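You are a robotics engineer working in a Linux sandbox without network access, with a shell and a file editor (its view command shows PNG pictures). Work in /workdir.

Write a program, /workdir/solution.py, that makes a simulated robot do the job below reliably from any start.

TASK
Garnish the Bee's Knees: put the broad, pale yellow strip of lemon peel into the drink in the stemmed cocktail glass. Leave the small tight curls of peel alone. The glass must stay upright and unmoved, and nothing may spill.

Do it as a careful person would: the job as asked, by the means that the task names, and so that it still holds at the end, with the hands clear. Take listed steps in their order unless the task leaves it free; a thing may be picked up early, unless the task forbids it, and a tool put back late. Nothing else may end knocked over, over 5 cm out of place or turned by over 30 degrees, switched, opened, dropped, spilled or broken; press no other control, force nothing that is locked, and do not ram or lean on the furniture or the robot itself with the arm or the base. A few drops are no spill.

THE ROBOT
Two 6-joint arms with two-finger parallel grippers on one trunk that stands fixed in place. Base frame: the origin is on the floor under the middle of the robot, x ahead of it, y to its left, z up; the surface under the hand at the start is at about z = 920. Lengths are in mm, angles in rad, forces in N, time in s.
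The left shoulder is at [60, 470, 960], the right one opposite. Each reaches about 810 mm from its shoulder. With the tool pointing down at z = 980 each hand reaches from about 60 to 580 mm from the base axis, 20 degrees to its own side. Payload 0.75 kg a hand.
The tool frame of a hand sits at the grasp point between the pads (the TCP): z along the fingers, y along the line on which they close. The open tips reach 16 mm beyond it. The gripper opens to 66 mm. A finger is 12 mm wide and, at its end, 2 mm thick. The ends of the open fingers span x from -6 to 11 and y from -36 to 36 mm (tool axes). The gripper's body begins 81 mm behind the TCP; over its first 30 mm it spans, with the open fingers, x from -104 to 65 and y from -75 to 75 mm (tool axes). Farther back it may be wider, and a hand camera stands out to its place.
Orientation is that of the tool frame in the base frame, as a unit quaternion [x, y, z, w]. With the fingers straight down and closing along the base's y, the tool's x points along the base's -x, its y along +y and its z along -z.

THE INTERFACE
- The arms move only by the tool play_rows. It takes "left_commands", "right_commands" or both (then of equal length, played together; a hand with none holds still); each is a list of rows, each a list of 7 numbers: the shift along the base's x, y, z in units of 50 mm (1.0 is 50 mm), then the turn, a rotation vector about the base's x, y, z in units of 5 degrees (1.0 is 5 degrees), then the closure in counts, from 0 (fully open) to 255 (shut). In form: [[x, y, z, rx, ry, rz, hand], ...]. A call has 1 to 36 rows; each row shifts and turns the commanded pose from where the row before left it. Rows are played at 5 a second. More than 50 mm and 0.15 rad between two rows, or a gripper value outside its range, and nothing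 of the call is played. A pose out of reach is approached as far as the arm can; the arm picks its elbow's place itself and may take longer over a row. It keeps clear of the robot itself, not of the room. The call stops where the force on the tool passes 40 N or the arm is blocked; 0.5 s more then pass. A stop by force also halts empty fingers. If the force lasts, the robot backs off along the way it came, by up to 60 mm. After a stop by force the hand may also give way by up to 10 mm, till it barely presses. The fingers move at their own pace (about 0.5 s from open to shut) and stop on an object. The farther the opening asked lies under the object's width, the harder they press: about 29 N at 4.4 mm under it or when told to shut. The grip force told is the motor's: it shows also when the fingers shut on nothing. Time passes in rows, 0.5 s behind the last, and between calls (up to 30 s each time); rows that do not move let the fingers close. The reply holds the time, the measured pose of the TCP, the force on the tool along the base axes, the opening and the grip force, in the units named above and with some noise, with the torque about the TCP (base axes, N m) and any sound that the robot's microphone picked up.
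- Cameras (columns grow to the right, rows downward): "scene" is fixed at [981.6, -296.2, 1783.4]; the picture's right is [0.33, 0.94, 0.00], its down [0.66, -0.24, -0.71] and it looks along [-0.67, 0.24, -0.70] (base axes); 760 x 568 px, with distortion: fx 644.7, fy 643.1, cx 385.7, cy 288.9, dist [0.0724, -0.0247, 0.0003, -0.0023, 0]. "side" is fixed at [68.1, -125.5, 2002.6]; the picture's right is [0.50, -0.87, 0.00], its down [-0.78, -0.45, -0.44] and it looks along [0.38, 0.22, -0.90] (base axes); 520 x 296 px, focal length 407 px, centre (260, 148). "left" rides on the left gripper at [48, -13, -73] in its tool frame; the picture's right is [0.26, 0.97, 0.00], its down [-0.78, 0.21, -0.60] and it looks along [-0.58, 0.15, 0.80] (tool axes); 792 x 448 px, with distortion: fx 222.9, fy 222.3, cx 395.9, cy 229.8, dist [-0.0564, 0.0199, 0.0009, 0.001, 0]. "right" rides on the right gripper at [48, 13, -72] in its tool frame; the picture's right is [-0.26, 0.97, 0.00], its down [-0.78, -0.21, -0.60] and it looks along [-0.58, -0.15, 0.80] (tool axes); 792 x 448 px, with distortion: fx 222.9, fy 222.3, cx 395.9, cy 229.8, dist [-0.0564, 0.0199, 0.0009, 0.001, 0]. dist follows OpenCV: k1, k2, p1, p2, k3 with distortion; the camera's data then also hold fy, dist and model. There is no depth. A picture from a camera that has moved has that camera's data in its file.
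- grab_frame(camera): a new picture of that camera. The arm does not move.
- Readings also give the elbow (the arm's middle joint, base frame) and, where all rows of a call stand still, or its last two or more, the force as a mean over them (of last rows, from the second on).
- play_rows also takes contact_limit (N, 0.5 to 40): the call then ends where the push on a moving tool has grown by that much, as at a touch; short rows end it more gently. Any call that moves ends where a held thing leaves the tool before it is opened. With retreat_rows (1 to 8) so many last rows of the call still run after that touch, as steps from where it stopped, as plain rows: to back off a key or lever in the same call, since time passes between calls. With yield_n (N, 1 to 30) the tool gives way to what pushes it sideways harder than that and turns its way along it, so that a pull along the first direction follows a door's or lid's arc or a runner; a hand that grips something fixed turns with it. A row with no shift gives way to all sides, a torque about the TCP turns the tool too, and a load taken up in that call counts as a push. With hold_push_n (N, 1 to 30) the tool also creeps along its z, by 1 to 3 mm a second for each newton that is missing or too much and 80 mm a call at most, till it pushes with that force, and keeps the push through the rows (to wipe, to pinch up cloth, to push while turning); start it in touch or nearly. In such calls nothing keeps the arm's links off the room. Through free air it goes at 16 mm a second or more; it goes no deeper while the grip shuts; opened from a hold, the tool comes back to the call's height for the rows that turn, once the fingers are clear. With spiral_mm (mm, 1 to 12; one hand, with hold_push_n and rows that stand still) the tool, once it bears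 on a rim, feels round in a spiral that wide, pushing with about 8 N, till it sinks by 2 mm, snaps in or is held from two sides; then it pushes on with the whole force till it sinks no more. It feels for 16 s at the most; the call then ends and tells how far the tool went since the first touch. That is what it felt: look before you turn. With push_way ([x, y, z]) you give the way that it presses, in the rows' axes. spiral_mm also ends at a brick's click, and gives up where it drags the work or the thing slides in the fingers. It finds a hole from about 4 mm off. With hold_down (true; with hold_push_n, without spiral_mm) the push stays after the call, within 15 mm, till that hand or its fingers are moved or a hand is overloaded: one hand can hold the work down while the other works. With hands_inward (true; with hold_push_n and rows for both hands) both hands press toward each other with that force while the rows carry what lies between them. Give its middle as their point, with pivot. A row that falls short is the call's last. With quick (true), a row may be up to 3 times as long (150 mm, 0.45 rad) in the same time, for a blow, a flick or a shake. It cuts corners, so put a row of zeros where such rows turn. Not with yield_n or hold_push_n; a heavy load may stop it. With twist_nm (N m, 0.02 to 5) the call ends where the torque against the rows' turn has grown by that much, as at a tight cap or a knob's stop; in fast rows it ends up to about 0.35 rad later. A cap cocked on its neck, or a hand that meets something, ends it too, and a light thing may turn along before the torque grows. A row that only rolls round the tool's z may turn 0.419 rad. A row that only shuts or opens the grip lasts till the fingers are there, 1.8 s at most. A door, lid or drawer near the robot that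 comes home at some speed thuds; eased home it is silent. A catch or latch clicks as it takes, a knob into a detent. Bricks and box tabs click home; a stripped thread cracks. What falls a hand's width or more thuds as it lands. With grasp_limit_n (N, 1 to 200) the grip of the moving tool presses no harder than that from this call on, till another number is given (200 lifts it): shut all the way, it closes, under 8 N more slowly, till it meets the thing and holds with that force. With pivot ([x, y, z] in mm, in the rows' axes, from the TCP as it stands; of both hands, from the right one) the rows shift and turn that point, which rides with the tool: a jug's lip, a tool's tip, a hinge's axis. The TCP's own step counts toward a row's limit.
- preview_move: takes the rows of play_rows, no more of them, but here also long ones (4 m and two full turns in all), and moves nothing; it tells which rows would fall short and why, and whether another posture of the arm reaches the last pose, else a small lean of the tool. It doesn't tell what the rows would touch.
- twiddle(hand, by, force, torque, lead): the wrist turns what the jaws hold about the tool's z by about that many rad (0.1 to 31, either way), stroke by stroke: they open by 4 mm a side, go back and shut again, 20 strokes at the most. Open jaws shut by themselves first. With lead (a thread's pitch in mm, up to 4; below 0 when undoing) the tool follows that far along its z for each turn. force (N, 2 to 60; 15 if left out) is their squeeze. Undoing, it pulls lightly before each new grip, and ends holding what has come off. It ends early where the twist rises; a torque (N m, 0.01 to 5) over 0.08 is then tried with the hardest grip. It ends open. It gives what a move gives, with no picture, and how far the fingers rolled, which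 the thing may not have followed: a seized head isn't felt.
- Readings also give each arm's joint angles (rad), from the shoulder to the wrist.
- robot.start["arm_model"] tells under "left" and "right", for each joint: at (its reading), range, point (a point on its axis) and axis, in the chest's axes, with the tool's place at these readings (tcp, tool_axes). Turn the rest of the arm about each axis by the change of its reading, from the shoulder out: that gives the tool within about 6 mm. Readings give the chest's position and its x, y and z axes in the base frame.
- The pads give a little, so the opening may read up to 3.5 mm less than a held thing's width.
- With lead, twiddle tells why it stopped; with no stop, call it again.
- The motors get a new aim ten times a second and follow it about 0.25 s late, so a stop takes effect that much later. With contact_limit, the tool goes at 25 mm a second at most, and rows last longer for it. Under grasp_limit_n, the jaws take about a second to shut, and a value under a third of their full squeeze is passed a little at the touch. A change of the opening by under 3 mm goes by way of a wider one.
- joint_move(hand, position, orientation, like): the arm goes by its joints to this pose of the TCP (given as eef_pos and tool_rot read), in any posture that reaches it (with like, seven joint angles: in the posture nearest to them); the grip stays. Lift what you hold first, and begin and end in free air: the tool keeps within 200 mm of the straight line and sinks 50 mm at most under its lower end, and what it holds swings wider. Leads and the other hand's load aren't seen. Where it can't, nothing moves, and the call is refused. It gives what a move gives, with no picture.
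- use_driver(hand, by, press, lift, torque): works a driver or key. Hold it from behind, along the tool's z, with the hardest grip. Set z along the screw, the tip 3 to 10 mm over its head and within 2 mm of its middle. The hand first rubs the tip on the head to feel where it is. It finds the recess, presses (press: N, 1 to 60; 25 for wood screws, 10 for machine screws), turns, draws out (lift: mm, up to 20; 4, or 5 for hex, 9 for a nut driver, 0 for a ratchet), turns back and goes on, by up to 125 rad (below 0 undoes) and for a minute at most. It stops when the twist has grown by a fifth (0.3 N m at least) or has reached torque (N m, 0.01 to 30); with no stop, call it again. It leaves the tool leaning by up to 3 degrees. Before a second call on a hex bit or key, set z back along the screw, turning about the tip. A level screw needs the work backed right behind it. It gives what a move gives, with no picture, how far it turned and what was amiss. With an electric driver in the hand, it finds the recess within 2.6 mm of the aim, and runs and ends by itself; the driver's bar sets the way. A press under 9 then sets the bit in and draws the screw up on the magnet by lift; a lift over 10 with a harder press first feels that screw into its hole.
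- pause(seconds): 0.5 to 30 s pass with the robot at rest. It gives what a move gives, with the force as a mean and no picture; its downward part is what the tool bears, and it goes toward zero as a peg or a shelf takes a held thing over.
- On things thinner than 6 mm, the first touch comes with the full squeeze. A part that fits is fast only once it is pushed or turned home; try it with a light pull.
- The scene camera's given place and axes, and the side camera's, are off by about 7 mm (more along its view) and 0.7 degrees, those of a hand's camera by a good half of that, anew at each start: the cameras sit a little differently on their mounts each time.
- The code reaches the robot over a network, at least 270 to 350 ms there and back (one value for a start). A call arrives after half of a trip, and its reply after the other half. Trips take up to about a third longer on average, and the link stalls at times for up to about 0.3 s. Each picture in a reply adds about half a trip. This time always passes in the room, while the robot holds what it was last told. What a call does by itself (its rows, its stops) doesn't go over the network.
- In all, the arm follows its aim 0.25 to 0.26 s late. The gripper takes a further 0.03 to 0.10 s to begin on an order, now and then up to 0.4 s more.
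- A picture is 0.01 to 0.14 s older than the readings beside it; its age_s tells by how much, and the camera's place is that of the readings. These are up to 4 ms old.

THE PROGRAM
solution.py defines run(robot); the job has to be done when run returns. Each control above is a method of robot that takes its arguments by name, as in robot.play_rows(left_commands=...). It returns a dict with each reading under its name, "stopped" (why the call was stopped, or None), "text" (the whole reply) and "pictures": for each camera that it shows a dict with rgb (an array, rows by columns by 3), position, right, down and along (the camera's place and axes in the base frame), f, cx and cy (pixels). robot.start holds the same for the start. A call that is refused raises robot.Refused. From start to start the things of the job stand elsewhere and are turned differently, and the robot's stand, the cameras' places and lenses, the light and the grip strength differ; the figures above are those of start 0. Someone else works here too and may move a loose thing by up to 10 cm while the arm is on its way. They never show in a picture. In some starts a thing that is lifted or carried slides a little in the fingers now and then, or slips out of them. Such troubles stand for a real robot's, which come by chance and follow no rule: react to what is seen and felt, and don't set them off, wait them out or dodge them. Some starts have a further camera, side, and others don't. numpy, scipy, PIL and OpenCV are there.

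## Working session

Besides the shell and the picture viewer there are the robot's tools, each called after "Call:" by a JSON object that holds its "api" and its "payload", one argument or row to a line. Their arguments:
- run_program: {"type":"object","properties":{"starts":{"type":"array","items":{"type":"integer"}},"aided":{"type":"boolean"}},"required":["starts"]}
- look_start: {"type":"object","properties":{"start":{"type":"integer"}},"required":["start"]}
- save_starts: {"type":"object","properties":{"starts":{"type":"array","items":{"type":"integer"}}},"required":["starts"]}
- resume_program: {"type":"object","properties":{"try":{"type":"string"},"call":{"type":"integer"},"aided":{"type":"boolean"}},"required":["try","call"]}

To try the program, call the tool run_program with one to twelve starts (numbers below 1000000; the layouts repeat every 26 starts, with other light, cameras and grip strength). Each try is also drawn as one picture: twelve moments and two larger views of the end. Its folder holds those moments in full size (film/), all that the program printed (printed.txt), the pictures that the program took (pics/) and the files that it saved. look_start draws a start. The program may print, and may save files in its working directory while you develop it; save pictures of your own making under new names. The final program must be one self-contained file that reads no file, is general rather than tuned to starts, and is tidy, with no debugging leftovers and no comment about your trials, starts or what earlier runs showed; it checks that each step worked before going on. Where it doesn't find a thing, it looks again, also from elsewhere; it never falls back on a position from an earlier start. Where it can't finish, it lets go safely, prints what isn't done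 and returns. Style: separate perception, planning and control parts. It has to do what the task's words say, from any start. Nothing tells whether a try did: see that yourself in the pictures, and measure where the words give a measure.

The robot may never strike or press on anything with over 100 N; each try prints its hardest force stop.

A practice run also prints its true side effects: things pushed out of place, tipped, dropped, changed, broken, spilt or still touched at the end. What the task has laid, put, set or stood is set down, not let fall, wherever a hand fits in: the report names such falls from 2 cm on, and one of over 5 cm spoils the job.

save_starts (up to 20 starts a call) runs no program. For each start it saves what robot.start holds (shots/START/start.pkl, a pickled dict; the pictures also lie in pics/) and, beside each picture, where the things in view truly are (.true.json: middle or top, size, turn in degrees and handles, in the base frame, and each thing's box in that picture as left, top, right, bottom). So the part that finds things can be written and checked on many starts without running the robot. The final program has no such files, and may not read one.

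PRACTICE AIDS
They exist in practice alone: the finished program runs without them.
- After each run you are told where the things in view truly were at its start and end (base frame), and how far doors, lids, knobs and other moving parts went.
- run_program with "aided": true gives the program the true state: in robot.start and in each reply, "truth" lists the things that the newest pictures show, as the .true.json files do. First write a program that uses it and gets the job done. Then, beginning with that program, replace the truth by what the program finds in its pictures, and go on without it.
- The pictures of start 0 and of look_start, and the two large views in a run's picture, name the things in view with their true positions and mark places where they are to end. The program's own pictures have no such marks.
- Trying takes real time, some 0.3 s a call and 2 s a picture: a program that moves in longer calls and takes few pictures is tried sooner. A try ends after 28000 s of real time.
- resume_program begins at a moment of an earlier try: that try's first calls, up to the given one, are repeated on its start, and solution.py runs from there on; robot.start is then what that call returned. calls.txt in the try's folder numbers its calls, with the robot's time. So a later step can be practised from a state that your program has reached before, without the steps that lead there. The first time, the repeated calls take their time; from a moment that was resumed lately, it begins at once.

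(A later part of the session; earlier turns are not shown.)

Call:
{"api": "run_program", "payload": {
  "starts": [2,4,5,8,9,12],
  "aided": true
}}

```text
start 2: the program ran to its end; ended at 39 s after 28 calls; force stops 0; side effects: none; picture: runs/006_start2/film.png
truly, at the start (base frame, mm): broad lemon twist middle [633.0, 182.0, 924.0], turned 48.0 degrees; cocktail glass middle [651.0, -162.0, 979.0], turned -33.0 degrees; lemon wedge middle [423.0, -598.0, 940.0]; cocktail strainer middle [475.0, 530.0, 925.0], turned 110.0 degrees; lemon half middle [505.0, -555.0, 951.0], turned -90.0 degrees; cutting board middle [480.0, -600.0, 926.0], turned -90.0 degrees; lemon half middle [515.0, -640.0, 951.0], turned -50.0 degrees; lemon twist middle [570.0, -364.0, 932.0], turned -79.0 degrees; jigger middle [615.0, 385.0, 978.0], turned -90.0 degrees; lemon twist middle [586.0, -352.0, 932.0], turned -89.0 degrees; lemon twist middle [602.0, -367.0, 932.0], turned -90.0 degrees; garnish dish middle [601.0, -360.0, 929.0], turned -90.0 degrees; ice cube middle [679.0, 551.0, 962.0], turned -159.0 degrees; bar spoon middle [460.0, 830.0, 924.0], turned -93.0 degrees; ice cube middle [695.0, 518.0, 962.0], turned 93.0 degrees
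truly, at the end (base frame, mm): broad lemon twist middle [633.0, 182.0, 924.0], turned 48.0 degrees; cocktail glass middle [651.0, -162.0, 979.0], turned -33.0 degrees; gin bottle middle [720.0, 45.0, 1072.0], turned -120.0 degrees; gin bottle cap middle [720.0, 45.0, 1218.0], turned -120.0 degrees; lemon twist middle [586.0, -352.0, 932.0], turned -89.0 degrees; garnish dish middle [601.0, -360.0, 929.0], turned -90.0 degrees; lemon twist middle [602.0, -367.0, 932.0], turned -90.0 degrees; lemon twist middle [570.0, -364.0, 932.0], turned -79.0 degrees; lemon middle [788.0, -345.0, 951.0]; cocktail strainer middle [475.0, 530.0, 925.0], turned 110.0 degrees; lemon dish middle [796.0, -370.0, 939.0], turned -90.0 degrees; lemon middle [811.0, -394.0, 953.0]; honey syrup bottle lever middle [741.0, 153.0, 1072.0], turned to 25.0 degrees (shut 0.0, open 135.0); honey syrup bottle bail middle [734.0, 163.0, 1050.0], turned to 160.2 degrees (shut 0.0, open 170.0); honey syrup bottle middle [748.0, 142.0, 1014.0], turned -103.0 degrees; honey syrup bottle stopper middle [727.0, 175.0, 1034.0], turned to -63.8 degrees (shut 0.0, open 180.0)
truly, parts that move: honey syrup bottle lever turns from 0 (shut) to 135 (open) degrees: 25 at the start, 25 to 25 on the way, 25 at the end; honey syrup bottle bail turns from 0 (shut) to 170 (open) degrees: 160.2 at the start, 160.2 to 160.2 on the way, 160.2 at the end; honey syrup bottle stopper turns from 0 (shut) to 180 (open) degrees: -63.8 at the start, -63.8 to -63.8 on the way, -63.8 at the end

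start 4: the program ran to its end; ended at 28 s after 19 calls; force stops 0; side effects: none; picture: runs/006_start4/film.png
truly, at the start (base frame, mm): broad lemon twist middle [588.0, -2.0, 924.0], turned -158.0 degrees; cocktail glass middle [624.0, -233.0, 979.0], turned -107.0 degrees; cocktail strainer middle [425.0, 380.0, 925.0], turned 110.0 degrees; bar spoon middle [410.0, 680.0, 924.0], turned -93.0 degrees; lemon twist middle [535.0, -514.0, 932.0], turned -79.0 degrees; lemon twist middle [551.0, -502.0, 932.0], turned -89.0 degrees; lemon twist middle [567.0, -517.0, 932.0], turned -90.0 degrees; lemon half middle [455.0, -705.0, 951.0], turned -90.0 degrees; garnish dish middle [566.0, -510.0, 929.0], turned -90.0 degrees; lemon wedge middle [373.0, -748.0, 940.0]; ice tongs middle [548.0, 606.0, 929.0], turned -86.0 degrees; cutting board middle [430.0, -750.0, 926.0], turned -90.0 degrees; ice cube middle [641.0, 431.0, 962.0], turned 139.0 degrees; jigger middle [565.0, 235.0, 978.0], turned -90.0 degrees; ice cube middle [660.0, 416.0, 976.0], turned 50.0 degrees; ice cube middle [666.0, 384.0, 984.0], turned 5.0 degrees
truly, at the end (base frame, mm): broad lemon twist middle [588.0, -2.0, 924.0], turned -158.0 degrees; cocktail glass middle [624.0, -233.0, 979.0], turned -107.0 degrees; gin bottle middle [670.0, -105.0, 1072.0], turned -120.0 degrees; gin bottle cap middle [670.0, -105.0, 1218.0], turned -120.0 degrees; honey syrup bottle lever middle [691.0, 3.0, 1072.0], turned to 25.0 degrees (shut 0.0, open 135.0); honey syrup bottle bail middle [684.0, 13.0, 1050.0], turned to 160.2 degrees (shut 0.0, open 170.0); honey syrup bottle middle [698.0, -8.0, 1014.0], turned -103.0 degrees; honey syrup bottle stopper middle [677.0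, 25.0, 1034.0], turned to -63.8 degrees (shut 0.0, open 180.0); cocktail strainer middle [425.0, 380.0, 925.0], turned 110.0 degrees; lemon juice bottle stopper middle [729.0, 20.0, 1029.0], turned to -157.3 degrees (shut 0.0, open 180.0); lemon juice bottle bail middle [729.0, 33.0, 1047.0], turned to 168.1 degrees (shut 0.0, open 170.0); lemon juice bottle lever middle [729.0, 42.0, 1072.0], turned to 24.3 degrees (shut 0.0, open 135.0); bar spoon middle [410.0, 680.0, 924.0], turned -93.0 degrees; lemon twist middle [551.0, -502.0, 932.0], turned -89.0 degrees; garnish dish middle [566.0, -510.0, 929.0], turned -90.0 degrees; lemon middle [753.0, -495.0, 951.0]
truly, parts that move: honey syrup bottle lever turns from 0 (shut) to 135 (open) degrees: 25 at the start, 25 to 25 on the way, 25 at the end; honey syrup bottle bail turns from 0 (shut) to 170 (open) degrees: 160.2 at the start, 160.2 to 160.2 on the way, 160.2 at the end; honey syrup bottle stopper turns from 0 (shut) to 180 (open) degrees: -63.8 at the start, -63.8 to -63.8 on the way, -63.8 at the end; lemon juice bottle stopper turns from 0 (shut) to 180 (open) degrees: -157.3 at the start, -157.3 to -157.3 on the way, -157.3 at the end; lemon juice bottle bail turns from 0 (shut) to 170 (open) degrees: 168.1 at the start, 168.1 to 168.1 on the way, 168.1 at the end; lemon juice bottle lever turns from 0 (shut) to 135 (open) degrees: 24.3 at the start, 24.3 to 24.3 on the way, 24.3 at the end

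start 5: the program ran to its end; ended at 34 s after 24 calls; force stops 0; side effects: none; picture: runs/006_start5/film.png
truly, at the start (base frame, mm): broad lemon twist middle [356.0, 64.0, 924.0], turned 136.0 degrees; cocktail glass middle [490.0, 160.0, 979.0], turned -63.0 degrees; lemon wedge middle [373.0, -448.0, 940.0]; cutting board middle [430.0, -450.0, 926.0], turned -90.0 degrees; lemon half middle [465.0, -490.0, 951.0], turned -50.0 degrees; lemon half middle [455.0, -405.0, 951.0], turned -90.0 degrees; cocktail strainer middle [425.0, 680.0, 925.0], turned 110.0 degrees; jigger middle [565.0, 535.0, 978.0], turned -90.0 degrees; lemon twist middle [312.0, -217.0, 932.0], turned -90.0 degrees; lemon twist middle [280.0, -214.0, 932.0], turned -79.0 degrees; garnish dish middle [311.0, -210.0, 929.0], turned -90.0 degrees; lemon twist middle [296.0, -202.0, 932.0], turned -89.0 degrees; coaster middle [360.0, -730.0, 923.0], turned -85.0 degrees; lemon middle [521.0, -244.0, 953.0]; small funnel middle [565.0, -660.0, 964.0], turned -90.0 degrees; lemon dish middle [506.0, -220.0, 939.0], turned -90.0 degrees
truly, at the end (base frame, mm): broad lemon twist middle [356.0, 64.0, 924.0], turned 136.0 degrees; cocktail glass middle [490.0, 160.0, 979.0], turned -63.0 degrees; gin bottle middle [670.0, 195.0, 1072.0], turned -120.0 degrees; gin bottle cap middle [670.0, 195.0, 1218.0], turned -120.0 degrees; lemon wedge middle [373.0, -448.0, 940.0]; honey syrup bottle lever middle [691.0, 303.0, 1072.0], turned to 25.0 degrees (shut 0.0, open 135.0); honey syrup bottle bail middle [684.0, 313.0, 1050.0], turned to 160.2 degrees (shut 0.0, open 170.0); honey syrup bottle stopper middle [677.0, 325.0, 1034.0], turned to -63.8 degrees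 (shut 0.0, open 180.0); cutting board middle [430.0, -450.0, 926.0], turned -90.0 degrees; lemon half middle [465.0, -490.0, 951.0], turned -50.0 degrees; lemon half middle [455.0, -405.0, 951.0], turned -90.0 degrees; honey syrup bottle middle [698.0, 292.0, 1014.0], turned -103.0 degrees; lemon juice bottle stopper middle [729.0, 320.0, 1029.0], turned to -157.3 degrees (shut 0.0, open 180.0); lemon juice bottle bail middle [729.0, 333.0, 1047.0], turned to 168.1 degrees (shut 0.0, open 170.0); lemon juice bottle lever middle [729.0, 342.0, 1072.0], turned to 24.3 degrees (shut 0.0, open 135.0); lemon juice bottle middle [730.0, 356.0, 1014.0], turned -80.0 degrees
truly, parts that move: honey syrup bottle bail turns from 0 (shut) to 170 (open) degrees: 160.2 at the start, 160.2 to 160.2 on the way, 160.2 at the end; honey syrup bottle stopper turns from 0 (shut) to 180 (open) degrees: -63.8 at the start, -63.8 to -63.8 on the way, -63.8 at the end; lemon juice bottle lever turns from 0 (shut) to 135 (open) degrees: 24.3 at the start, 24.3 to 24.3 on the way, 24.3 at the end; honey syrup bottle lever turns from 0 (shut) to 135 (open) degrees: 25 at the start, 25 to 25 on the way, 25 at the end; lemon juice bottle stopper turns from 0 (shut) to 180 (open) degrees: -157.3 at the start, -157.3 to -157.3 on the way, -157.3 at the end; lemon juice bottle bail turns from 0 (shut) to 170 (open) degrees: 168.1 at the start, 168.1 to 168.1 on the way, 168.1 at the end

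start 8: the program ran to its end; ended at 28 s after 19 calls; force stops 0; side effects: none; picture: runs/006_start8/film.png
truly, at the start (base frame, mm): broad lemon twist middle [447.0, 115.0, 924.0], turned 129.0 degrees; cocktail glass middle [650.0, -129.0, 979.0], turned -17.0 degrees; lemon wedge middle [373.0, -548.0, 940.0]; lemon half middle [455.0, -505.0, 951.0], turned -90.0 degrees; cutting board middle [430.0, -550.0, 926.0], turned -90.0 degrees; cocktail strainer middle [425.0, 580.0, 925.0], turned 110.0 degrees; lemon half middle [465.0, -590.0, 951.0], turned -50.0 degrees; jigger middle [565.0, 435.0, 978.0], turned -90.0 degrees; lemon twist middle [533.0, -314.0, 932.0], turned -79.0 degrees; lemon twist middle [549.0, -302.0, 932.0], turned -89.0 degrees; lemon twist middle [565.0, -317.0, 932.0], turned -90.0 degrees; garnish dish middle [564.0, -310.0, 929.0], turned -90.0 degrees; ice cube middle [629.0, 601.0, 962.0], turned -159.0 degrees; ice cube middle [645.0, 568.0, 962.0], turned 93.0 degrees; shaker lid middle [705.0, 415.0, 1097.0], turned -90.0 degrees; ice cube middle [666.0, 584.0, 984.0], turned 5.0 degrees
truly, at the end (base frame, mm): broad lemon twist middle [447.0, 115.0, 924.0], turned 129.0 degrees; cocktail glass middle [650.0, -129.0, 979.0], turned -17.0 degrees; gin bottle middle [670.0, 95.0, 1072.0], turned -120.0 degrees; lemon middle [751.0, -295.0, 951.0]; lemon twist middle [549.0, -302.0, 932.0], turned -89.0 degrees; garnish dish middle [564.0, -310.0, 929.0], turned -90.0 degrees; lemon twist middle [565.0, -317.0, 932.0], turned -90.0 degrees; gin bottle cap middle [670.0, 95.0, 1218.0], turned -120.0 degrees; lemon twist middle [533.0, -314.0, 932.0], turned -79.0 degrees; cocktail strainer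 middle [425.0, 580.0, 925.0], turned 110.0 degrees; lemon dish middle [759.0, -320.0, 939.0], turned -90.0 degrees; lemon middle [774.0, -344.0, 953.0]; jigger middle [565.0, 435.0, 978.0], turned -90.0 degrees; honey syrup bottle lever middle [691.0, 203.0, 1072.0], turned to 25.0 degrees (shut 0.0, open 135.0); honey syrup bottle middle [698.0, 192.0, 1014.0], turned -103.0 degrees; honey syrup bottle bail middle [684.0, 213.0, 1050.0], turned to 160.2 degrees (shut 0.0, open 170.0)
truly, parts that move: honey syrup bottle lever turns from 0 (shut) to 135 (open) degrees: 25 at the start, 25 to 25 on the way, 25 at the end; honey syrup bottle bail turns from 0 (shut) to 170 (open) degrees: 160.2 at the start, 160.2 to 160.2 on the way, 160.2 at the end

start 9: the program ran to its end; ended at 44 s after 32 calls; force stops 0; side effects: none; picture: runs/006_start9/film.png
truly, at the start (base frame, mm): broad lemon twist middle [563.0, 223.0, 924.0], turned 79.0 degrees; cocktail glass middle [571.0, 3.0, 979.0], turned 17.0 degrees; lemon wedge middle [373.0, -398.0, 940.0]; lemon half middle [465.0, -440.0, 951.0], turned -50.0 degrees; cutting board middle [430.0, -400.0, 926.0], turned -90.0 degrees; lemon half middle [455.0, -355.0, 951.0], turned -90.0 degrees; coaster middle [360.0, -680.0, 923.0], turned -85.0 degrees; small funnel middle [565.0, -610.0, 964.0], turned -90.0 degrees; gin bottle cap middle [670.0, 245.0, 1218.0], turned -120.0 degrees; empty swing-top bottle stopper middle [705.0, -495.0, 1113.0], turned to -0.0 degrees (shut 0.0, open 180.0); empty swing-top bottle bail middle [705.0, -495.0, 1093.0], turned to -0.0 degrees (shut 0.0, open 170.0); empty swing-top bottle lever middle [712.0, -495.0, 1068.0], turned to -0.0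 degrees (shut 0.0, open 135.0); lemon twist middle [506.0, -164.0, 932.0], turned -79.0 degrees; empty swing-top bottle middle [705.0, -495.0, 1014.0], turned 90.0 degrees; gin bottle middle [670.0, 245.0, 1072.0], turned -120.0 degrees; lemon twist middle [538.0, -167.0, 932.0], turned -90.0 degrees
truly, at the end (base frame, mm): broad lemon twist middle [563.0, 223.0, 924.0], turned 79.0 degrees; cocktail glass middle [571.0, 3.0, 979.0], turned 17.0 degrees; lemon wedge middle [373.0, -398.0, 940.0]; lemon twist middle [522.0, -152.0, 932.0], turned -89.0 degrees; lemon twist middle [506.0, -164.0, 932.0], turned -79.0 degrees; garnish dish middle [537.0, -160.0, 929.0], turned -90.0 degrees; lemon twist middle [538.0, -167.0, 932.0], turned -90.0 degrees; lemon half middle [465.0, -440.0, 951.0], turned -50.0 degrees; cutting board middle [430.0, -400.0, 926.0], turned -90.0 degrees; gin bottle middle [670.0, 245.0, 1072.0], turned -120.0 degrees; lemon half middle [455.0, -355.0, 951.0], turned -90.0 degrees; gin bottle cap middle [670.0, 245.0, 1218.0], turned -120.0 degrees; lemon middle [724.0, -145.0, 951.0]; coaster middle [360.0, -680.0, 923.0], turned -85.0 degrees; lemon dish middle [732.0, -170.0, 939.0], turned -90.0 degrees; lemon middle [747.0, -194.0, 953.0]
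truly, parts that move: empty swing-top bottle stopper turns from 0 (shut) to 180 (open) degrees: -0 at the start, -0 to -0 on the way, -0 at the end; empty swing-top bottle bail turns from 0 (shut) to 170 (open) degrees: -0 at the start, -0 to -0 on the way, -0 at the end; empty swing-top bottle lever turns from 0 (shut) to 135 (open) degrees: -0 at the start, -0 to -0 on the way, -0 at the end; honey syrup bottle lever turns from 0 (shut) to 135 (open) degrees: 25 at the start, 25 to 25 on the way, 25 at the end; honey syrup bottle bail turns from 0 (shut) to 170 (open) degrees: 160.2 at the start, 160.2 to 160.2 on the way, 160.2 at the end

start 12: the program ran to its end; ended at 35 s after 22 calls; force stops 0; side effects: none; picture: runs/006_start12/film.png
truly, at the start (base frame, mm): broad lemon twist middle [480.0, 328.0, 924.0], turned -127.0 degrees; cocktail glass middle [594.0, -48.0, 979.0], turned 146.0 degrees; lemon wedge middle [373.0, -448.0, 940.0]; cutting board middle [430.0, -450.0, 926.0], turned -90.0 degrees; lemon half middle [465.0, -490.0, 951.0], turned -50.0 degrees; lemon half middle [455.0, -405.0, 951.0], turned -90.0 degrees; coaster middle [360.0, -730.0, 923.0], turned -85.0 degrees; lemon twist middle [403.0, -214.0, 932.0], turned -79.0 degrees; lemon twist middle [435.0, -217.0, 932.0], turned -90.0 degrees; lemon twist middle [419.0, -202.0, 932.0], turned -89.0 degrees; garnish dish middle [434.0, -210.0, 929.0], turned -90.0 degrees; small funnel middle [565.0, -660.0, 964.0], turned -90.0 degrees; gin bottle cap middle [670.0, 195.0, 1218.0], turned -120.0 degrees; empty swing-top bottle stopper middle [705.0, -545.0, 1113.0], turned to -0.0 degrees (shut 0.0, open 180.0); empty swing-top bottle bail middle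 [705.0, -545.0, 1093.0], turned to -0.0 degrees (shut 0.0, open 170.0); empty swing-top bottle lever middle [712.0, -545.0, 1068.0], turned to -0.0 degrees (shut 0.0, open 135.0)
truly, at the end (base frame, mm): broad lemon twist middle [480.0, 328.0, 924.0], turned -127.0 degrees; cocktail glass middle [594.0, -48.0, 979.0], turned 146.0 degrees; lemon middle [621.0, -195.0, 951.0]; lemon dish middle [629.0, -220.0, 939.0], turned -90.0 degrees; lemon middle [644.0, -244.0, 953.0]; lemon twist middle [435.0, -217.0, 932.0], turned -90.0 degrees; garnish dish middle [434.0, -210.0, 929.0], turned -90.0 degrees; lemon twist middle [419.0, -202.0, 932.0], turned -89.0 degrees; gin bottle middle [670.0, 195.0, 1072.0], turned -120.0 degrees; lemon twist middle [403.0, -214.0, 932.0], turned -79.0 degrees; gin bottle cap middle [670.0, 195.0, 1218.0], turned -120.0 degrees; cocktail strainer middle [425.0, 680.0, 925.0], turned 110.0 degrees; jigger middle [565.0, 535.0, 978.0], turned -90.0 degrees; honey syrup bottle lever middle [691.0, 303.0, 1072.0], turned to 25.0 degrees (shut 0.0, open 135.0); honey syrup bottle middle [698.0, 292.0, 1014.0], turned -103.0 degrees; honey syrup bottle bail middle [684.0, 313.0, 1050.0], turned to 160.2 degrees (shut 0.0, open 170.0)
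truly, parts that move: empty swing-top bottle stopper turns from 0 (shut) to 180 (open) degrees: -0 at the start, -0 to -0 on the way, -0 at the end; empty swing-top bottle bail turns from 0 (shut) to 170 (open) degrees: -0 at the start, -0 to -0 on the way, -0 at the end; empty swing-top bottle lever turns from 0 (shut) to 135 (open) degrees: -0 at the start, -0 to -0 on the way, -0 at the end; honey syrup bottle lever turns from 0 (shut) to 135 (open) degrees: 25 at the start, 25 to 25 on the way, 25 at the end; honey syrup bottle bail turns from 0 (shut) to 170 (open) degrees: 160.2 at the start, 160.2 to 160.2 on the way, 160.2 at the end
```

```bash
cd /workdir; ls runs src; for s in 2 8 9; do echo == $s; cut -c1-130 runs/006_start$s/dbg.txt; done
```

```text
runs:
002_start0
003_start0
003_start1
004_start1
005_start3
006_start12
006_start2
006_start4
006_start5
006_start8
006_start9

src:
00_head.py
10_perc.py
30_arm.py
dbg.py
== 2
seat [-7.5 -1.9 12. ] 0.7
  mv 1 l [ 300.  470. 1140.] err [-1.   0.1  1.8] lead [0.2 0.2] lo -1.1 F 7 st 465 w 66.0
tilt 42.5
  mv 2 r [ 569.8 -204.3 1123.6] err [-0.4 -2.3  3.2] lead [ 0.6 -1.7] lo -2.6 F 21 st 541 w 66.0
  mv 6 r [ 618.4 -179.  1097.3] err [-1.4 -1.6  0.5] lead [ 0.7 -2.3] lo -2.9 F 28 st 571 w 21.1
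  mv 7 r [ 618.4 -179.  1097.3] err [-1.2 -1.5  0.8] lead [ 0.8 -2.4] lo -2.9 F 25 st 571 w 21.1
  mv 8 r [ 618.4 -179.  1097.3] err [-1.1 -1.3  0.9] lead [ 0.7 -2.3] lo -2.9 F 22 st 571 w 21.1
  mv 11 r [ 639.8 -167.8 1079.5] err [-1.7 -1.4 -1.5] lead [ 0.8 -2.8] lo -3.0 F 30 st 583 w 21.1
  mv 12 r [ 639.8 -167.8 1079.5] err [-2.2 -0.1 -1.3] lead [ 0.7 -2.6] lo -3.0 F 15 st 583 w 21.1
  mv 13 r [ 639.8 -167.8 1079.5] err [-1.5 -1.3 -1.3] lead [ 0.7 -2.6] lo -3.0 F 15 st 583 w 21.1
  mv 14 r [ 639.8 -167.8 1079.5] err [-1.  -1.1 -0.6] lead [ 0.6 -2.3] lo -3.0 F 30 st 583 w 21.1
  mv 17 r [ 639.8 -167.8 1069.5] err [-0.   0.5 -4. ] lead [ 0.3 -1.6] lo -3.0 F 2 st 578 w 21.1
  mv 18 r [ 639.8 -167.8 1069.5] err [-0.2 -1.2 -1.8] lead [ 0.1 -1.5] lo -3.0 F 27 st 578 w 21.1
  mv 19 r [ 639.8 -167.8 1069.5] err [ 0.5 -1.  -1.2] lead [ 0.1 -1.5] lo -3.0 F 4 st 578 w 21.1
  mv 20 r [ 637.1 -169.2 1069.5] err [-2.1 -2.4  0.8] lead [-2.  -1.6] lo -3.0 F 33 st 576 w 21.1
  mv 21 r [ 637.1 -169.2 1069.5] err [-1.4 -2.   0.6] lead [ 0.7 -2.1] lo -3.0 F 21 st 576 w 21.1
  mv 22 r [ 637.1 -169.2 1069.5] err [-1.  -1.7 -0.2] lead [ 0.5 -2.1] lo -3.0 F 21 st 576 w 21.1
  mv 23 r [ 639.8 -167.8 1059.5] err [ 0.8 -0.2  5.8] lead [ 0.5 -1.2] lo -3.0 F 8 st 574 w 21.1
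  mv 24 r [ 639.8 -167.8 1059.5] err [-0.  -0.   2.8] lead [ 0.4 -1.5] lo -3.0 F 3 st 574 w 21.1
  mv 25 r [ 639.8 -167.8 1059.5] err [ 0.1 -0.4  2.3] lead [ 0.5 -1.8] lo -3.0 F 4 st 574 w 21.1
  mv 26 r [ 639.8 -167.8 1059.5] err [ 0.3 -0.3  1.8] lead [ 0.2 -1.4] lo -3.0 F 15 st 574 w 21.1
  mv 27 r [ 639.8 -167.8 1099.5] err [-1.9 -0.4 -1.4] lead [ 1.4 -4. ] lo -3.0 F 32 st 593 w 21.1
  mv 28 r [ 639.8 -167.8 1099.5] err [-0.7 -0.2 -1.4] lead [ 0.9 -3.2] lo -3.0 F 33 st 593 w 21.1
== 8
seat [-6.7 -1.9  5.9] 0.6
  mv 1 l [ 300.  470. 1140.] err [-2.5 -0.3  1.7] lead [0.3 0.1] lo -1.1 F 5 st 465 w 66.0
tilt 47.5
  mv 2 r [ 564.5 -178.4 1115.3] err [-2.5  0.4  2.3] lead [ 0.4 -1.3] lo -2.7 F 21 st 524 w 66.0
  mv 6 r [ 613.8 -149.9 1093.9] err [-1.9 -0.3 -0.1] lead [ 0.5 -1.9] lo -2.9 F 27 st 560 w 21.1
  mv 9 r [ 636.  -137.1 1078.2] err [-0.3 -0.1 -1.3] lead [ 0.2 -1.7] lo -3.1 F 32 st 575 w 21.1
  mv 12 r [ 636.  -137.1 1068.2] err [ 0.3  0.6 -2.9] lead [-2.  -0.3] lo -3.1 F 29 st 570 w 21.1
  mv 13 r [ 636.  -137.1 1068.2] err [-0.1 -0.3  3.8] lead [-3.  -0.2] lo -3.1 F 8 st 570 w 21.1
  mv 14 r [ 636.  -137.1 1068.2] err [1.3 0.5 4.7] lead [-2.2  0.3] lo -3.1 F 27 st 570 w 21.1
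  mv 15 r [ 636.  -137.1 1068.2] err [-0.6 -1.  -4. ] lead [-0.1 -0.7] lo -3.1 F 8 st 570 w 21.1
  mv 16 r [ 633.4 -138.6 1068.2] err [-0.7 -1.1  5.2] lead [-2.4 -0.4] lo -3.0 F 26 st 567 w 21.1
  mv 17 r [ 633.4 -138.6 1068.2] err [-0.3 -0.6  0.9] lead [ 0.2 -1.3] lo -3.0 F 11 st 567 w 21.1
  mv 18 r [ 636.  -137.1 1058.2] err [-0.4 -0.4  0.4] lead [ 0.4 -1. ] lo -3.1 F 9 st 565 w 21.1
  mv 19 r [ 636.  -137.1 1098.2] err [-0.3 -0.3 -1.4] lead [ 0.4 -2.2] lo -3.1 F 35 st 584 w 21.1
== 9
seat [-3.   2.6  1.5] 0.6
tilt 50.0
  mv 1 l [ 495.7   71.8 1110.9] err [-2.7  2.5  5.1] lead [ 0.9 -0.7] lo -2.7 F 7 st 518 w 66.0
  mv 5 l [ 538.4   32.8 1092. ] err [-2.7  2.   2.1] lead [ 0.6 -1.6] lo -3.0 F 26 st 557 w 20.6
  mv 6 l [ 538.4   32.8 1092. ] err [-1.9  0.9  3.2] lead [ 0.5 -1.3] lo -3.0 F 9 st 557 w 20.6
  mv 7 l [ 538.4   32.8 1092. ] err [-1.3  1.7  3.3] lead [ 0.6 -1.5] lo -3.0 F 3 st 557 w 20.6
  mv 8 l [ 538.4   32.8 1092. ] err [-1.3  1.6  3. ] lead [ 0.5 -1.6] lo -3.0 F 3 st 557 w 20.6
  mv 11 l [ 557.8   15.1 1077.5] err [-3.4  1.9  1.5] lead [ 1.1 -2.7] lo -3.1 F 29 st 573 w 20.6
  mv 12 l [ 557.8   15.1 1077.5] err [-3.3  1.8  1.8] lead [ 1.  -2.5] lo -3.1 F 27 st 573 w 20.6
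  mv 13 l [ 557.8   15.1 1077.5] err [-3.1  1.7  2.1] lead [ 1.  -2.6] lo -3.1 F 24 st 573 w 20.6
  mv 14 l [ 557.8   15.1 1077.5] err [-2.9  1.5  2.4] lead [ 0.9 -2.4] lo -3.1 F 21 st 573 w 20.6
  mv 17 l [ 557.8   15.1 1067.5] err [-3.5  1.  -2.9] lead [ 0.6 -1.7] lo -3.1 F 12 st 569 w 20.6
  mv 18 l [ 557.8   15.1 1067.5] err [-3.6  1.2 -3.8] lead [ 0.6 -2.5] lo -3.1 F 21 st 569 w 20.6
  mv 19 l [ 557.8   15.1 1067.5] err [-3.3  0.8 -0.7] lead [ 0.5 -1.9] lo -3.1 F 26 st 569 w 20.6
  mv 20 l [ 557.8   15.1 1067.5] err [-3.2  0.8 -0.3] lead [ 0.5 -1.7] lo -3.1 F 24 st 569 w 20.6
  mv 21 l [ 555.5   17.1 1067.5] err [-2.2  3.3  2.7] lead [-1.4 -1.5] lo -3.1 F 30 st 566 w 20.6
  mv 22 l [ 555.5   17.1 1067.5] err [-3.8  1.9  2.4] lead [ 1.  -2.3] lo -3.1 F 22 st 566 w 20.6
  mv 23 l [ 555.5   17.1 1067.5] err [-3.7  1.8  2.4] lead [ 1.1 -2.6] lo -3.1 F 6 st 566 w 20.6
  mv 24 l [ 555.5   17.1 1067.5] err [-3.7  1.6  1.4] lead [ 0.9 -2.4] lo -3.1 F 22 st 566 w 20.6
  mv 25 l [ 557.8   15.1 1057.5] err [-2.   1.3  7.4] lead [ 1.2 -2.2] lo -3.1 F 4 st 565 w 20.6
  mv 26 l [ 557.8   15.1 1057.5] err [-2.   2.2  3. ] lead [ 0.9 -2.2] lo -3.1 F 18 st 565 w 20.6
  mv 27 l [ 557.8   15.1 1057.5] err [-2.   2.1  2.8] lead [ 0.8 -2.2] lo -3.1 F 10 st 565 w 20.6
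  mv 28 l [ 557.8   15.1 1057.5] err [-2.   2.   2.7] lead [ 0.8 -2.2] lo -3.1 F 18 st 565 w 20.6
  mv 29 l [ 557.8   15.1 1097.5] err [-2.5  2.4  1.2] lead [ 1.2 -3. ] lo -3.1 F 31 st 583 w 20.6
  mv 30 l [ 557.8   15.1 1097.5] err [-2.4  2.3  1.4] lead [ 1.1 -2.9] lo -3.1 F 28 st 583 w 20.6
  mv 31 l [ 557.8   15.1 1097.5] err [-2.4  2.2  1.6] lead [ 1.1 -2.8] lo -3.1 F 25 st 583 w 20.6
  mv 32 l [ 557.8   15.1 1097.5] err [-2.3  2.1  1.7] lead [ 1.  -2.7] lo -3.1 F 23 st 583 w 20.6
```

```bash
cd /workdir && ls && ls src runs && cat src/00_head.py
```

```text
an1.py
cam.py
crop.py
exp1.py
exp2.py
exp3.py
exp4.py
fing.py
g1.py
grid.py
h1.py
hm.py
kin.py
lib1.py
mont.py
mount.py
pics
runs
sheet.py
shots
showlog.py
solution.py
src
start0
t_mount.py
t_strip.py
tr.py
tr2.py
v
runs:
002_start0
003_start0
003_start1
004_start1
005_start3
006_start12
006_start2
006_start4
006_start5
006_start8
006_start9

src:
00_head.py
10_perc.py
30_arm.py
dbg.py
"""Garnish a cocktail: put the broad strip of lemon peel into the drink in the stemmed glass.

Lengths are in mm and angles in rad, in the base frame unless a name says otherwise.
The file has four parts: models, perception, planning and control.
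"""

import copy
import itertools
from dataclasses import dataclass

import cv2
import numpy as np
from scipy.optimize import least_squares
from scipy.spatial.transform import Rotation

# ======================================================================================
# Models: the things of the job, the arm and the cameras
# ======================================================================================

UP = np.array([0.0, 0.0, 1.0])
COUNTER_Z = 920.0

STRIP_LENGTH, STRIP_WIDTH = 37.0, 21.5
STRIP_SPREAD = np.array([10.0, 5.2])  # standard deviations of its area, along and across
STRIP_RISE = 4.0  # its face above the surface that it lies on

GLASS_HEIGHT = 118.0
RIM_RADIUS = 43.3
FOOT_RADIUS = 34.0
DRINK_BELOW_RIM = 12.0
RIM_Z = COUNTER_Z + GLASS_HEIGHT

SHOULDER = {"left": np.array([60.0, 470.0, 960.0]), "right": np.array([60.0, -470.0, 960.0])}
UPPER_ARM = np.array([60.0, 0.0, 300.0])
FOREARM = 300.0
WRIST_TO_TCP = 200.0
TIP = np.array([4.5, 0.0, 16.0])  # the point between the fingertips, in the tool frame
FULL_OPENING = 66.0
LONGEST_STRETCH = 598.0  # from the shoulder to the wrist
JOINT_LOW = np.array([-2.9, -1.7, 0.2, -2.9, 0.2, -2.9])
JOINT_HIGH = np.array([2.9, 1.17, 3.0, 2.9, 2.13, 2.9])


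def turn(axis, angle):
    """Rotation matrix about the y or z axis."""
    c, s = np.cos(angle), np.sin(angle)
    if axis == "z":
        return np.array([[c, -s, 0.0], [s, c, 0.0], [0.0, 0.0, 1.0]])
    return np.array([[c, 0.0, s], [0.0, 1.0, 0.0], [-s, 0.0, c]])


def level(heading):
    """Horizontal unit vector."""
    return np.array([np.cos(heading), np.sin(heading), 0.0])


def wrapped(angle, period=2 * np.pi):
    return (angle + period / 2) % period - period / 2


def apart(a, b):
    """Horizontal distance."""
    return float(np.hypot(a[0] - b[0], a[1] - b[1]))


def bearing(side, point):
    """Heading from a shoulder to a point."""
    offset = point[:2] - SHOULDER[side][:2]
    return float(np.arctan2(offset[1], offset[0]))


def tool_frame(heading, tilt):
    """Tool axes with the fingers leaning from straight down toward a heading, both tips level."""
    return turn("z", heading) @ turn("y", -tilt) @ np.diag([-1.0, 1.0, -1.0])


def wrist_place(tip, frame):
    return tip - frame @ (TIP + WRIST_TO_TCP * UP)


def stretch(side, tip, frame):
    return float(np.linalg.norm(wrist_place(tip, frame) - SHOULDER[side]))


def forward_kinematics(side, q):
    """Tip position and tool axes at six joint angles."""
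    upper = turn("z", q[0]) @ turn("y", q[1])
    fore = upper @ turn("y", q[2])
    frame = fore @ turn("z", q[3]) @ turn("y", q[4]) @ turn("z", q[5])
    wrist = SHOULDER[side] + upper @ UPPER_ARM + FOREARM * fore[:, 2]
    return wrist + frame @ (TIP + WRIST_TO_TCP * UP), frame


def inverse_kinematics(side, tip, frame):
    """Joint angles with the elbow up; a wrist beyond reach is drawn in toward the shoulder."""
    wrist = wrist_place(tip, frame) - SHOULDER[side]
    upper, crank = np.linalg.norm(UPPER_ARM), np.arctan2(UPPER_ARM[0], UPPER_ARM[2])
    span = min(np.linalg.norm(wrist), LONGEST_STRETCH + 4)
    bend = np.arccos((span**2 - upper**2 - FOREARM**2) / (2 * upper * FOREARM))
    waist = np.arctan2(wrist[1], wrist[0])
    lean = np.arctan2(np.hypot(wrist[0], wrist[1]), wrist[2])
    lean -= np.arctan2(FOREARM * np.sin(bend), upper + FOREARM * np.cos(bend))
    hand = (turn("z", waist) @ turn("y", lean + bend)).T @ frame
    return np.array([waist, lean - crank, bend + crank, np.arctan2(hand[1, 2], hand[0, 2]),
                     np.arccos(np.clip(hand[2, 2], -1, 1)), np.arctan2(hand[2, 1], -hand[2, 0])])


def reachable(side, tip, frame, limit=LONGEST_STRETCH):
    if stretch(side, tip, frame) > limit:
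        return False
    q = inverse_kinematics(side, tip, frame)
    return bool(np.all(q > JOINT_LOW) and np.all(q < JOINT_HIGH))


class View:
    """One picture with its camera. A hand's view also knows the tool's pose (tip, frame)."""

    def __init__(self, picture, tip=None, frame=None):
        self.rgb = np.asarray(picture["rgb"], np.float32)
        self.origin = np.array(picture["position"], float)
        self.axes = np.array([picture["right"], picture["down"], picture["along"]], float)
        self.lens = np.array([[picture["f"], 0.0, picture["cx"]],
                              [0.0, picture.get("fy", picture["f"]), picture["cy"]],
                              [0.0, 0.0, 1.0]])
        self.dist = np.array(picture.get("dist", np.zeros(5)), float)
        self.tip, self.frame = tip, frame

    def project(self, points):
        """Pixels of points; those far outside the field of view get negative ones."""
        local = (np.asarray(points, float) - self.origin) @ self.axes.T
        depth = np.maximum(local[..., 2], 1e-6)
        x, y = np.clip(local[..., 0] / depth, -9, 9), np.clip(local[..., 1] / depth, -9, 9)
        k1, k2, p1, p2, k3 = self.dist
        r2 = x * x + y * y
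        gain = 1 + r2 * (k1 + r2 * (k2 + r2 * k3))
        bent = np.stack([x * gain + 2 * p1 * x * y + p2 * (r2 + 2 * x * x),
                         y * gain + 2 * p2 * x * y + p1 * (r2 + 2 * y * y)], -1)
        pixels = bent * np.diag(self.lens)[:2] + self.lens[:2, 2]
        pixels[r2 > 1.5 * np.sum((self.lens[:2, 2] / self.lens[0, 0]) ** 2)] = -99.0
        return pixels

    def shows(self, pixels, margin=1):
        height, width = self.rgb.shape[:2]
        u, v = pixels[..., 0], pixels[..., 1]
        return (u >= margin) & (u < width - 1 - margin) & (v >= margin) & (v < height - 1 - margin)

    def rays(self, pixels):
        flat = cv2.undistortPoints(np.asarray(pixels, float).reshape(-1, 1, 2), self.lens, self.dist)
        rays = np.c_[flat[:, 0], np.ones(len(flat))] @ self.axes
        return rays / np.linalg.norm(rays, axis=1, keepdims=True)

    def on_plane(self, pixels, z):
        """Where the rays of pixels meet the level plane at height z below the camera."""
        rays = self.rays(pixels)
        return self.origin + rays * (z - self.origin[2]) / np.minimum(rays[:, 2:], -1e-3)

    def pixels_per_mm(self, point):
        return self.lens[0, 0] / max((point - self.origin) @ self.axes[2], 20.0)

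    def skewed(self, skew):
        """A hand's view with the hand turned about its tip by a rotation vector."""
        rotation = Rotation.from_rotvec(skew).as_matrix()
        other = copy.copy(self)
        other.origin = self.tip + rotation @ (self.origin - self.tip)
        other.axes, other.frame = self.axes @ rotation.T, rotation @ self.frame
        return other
```

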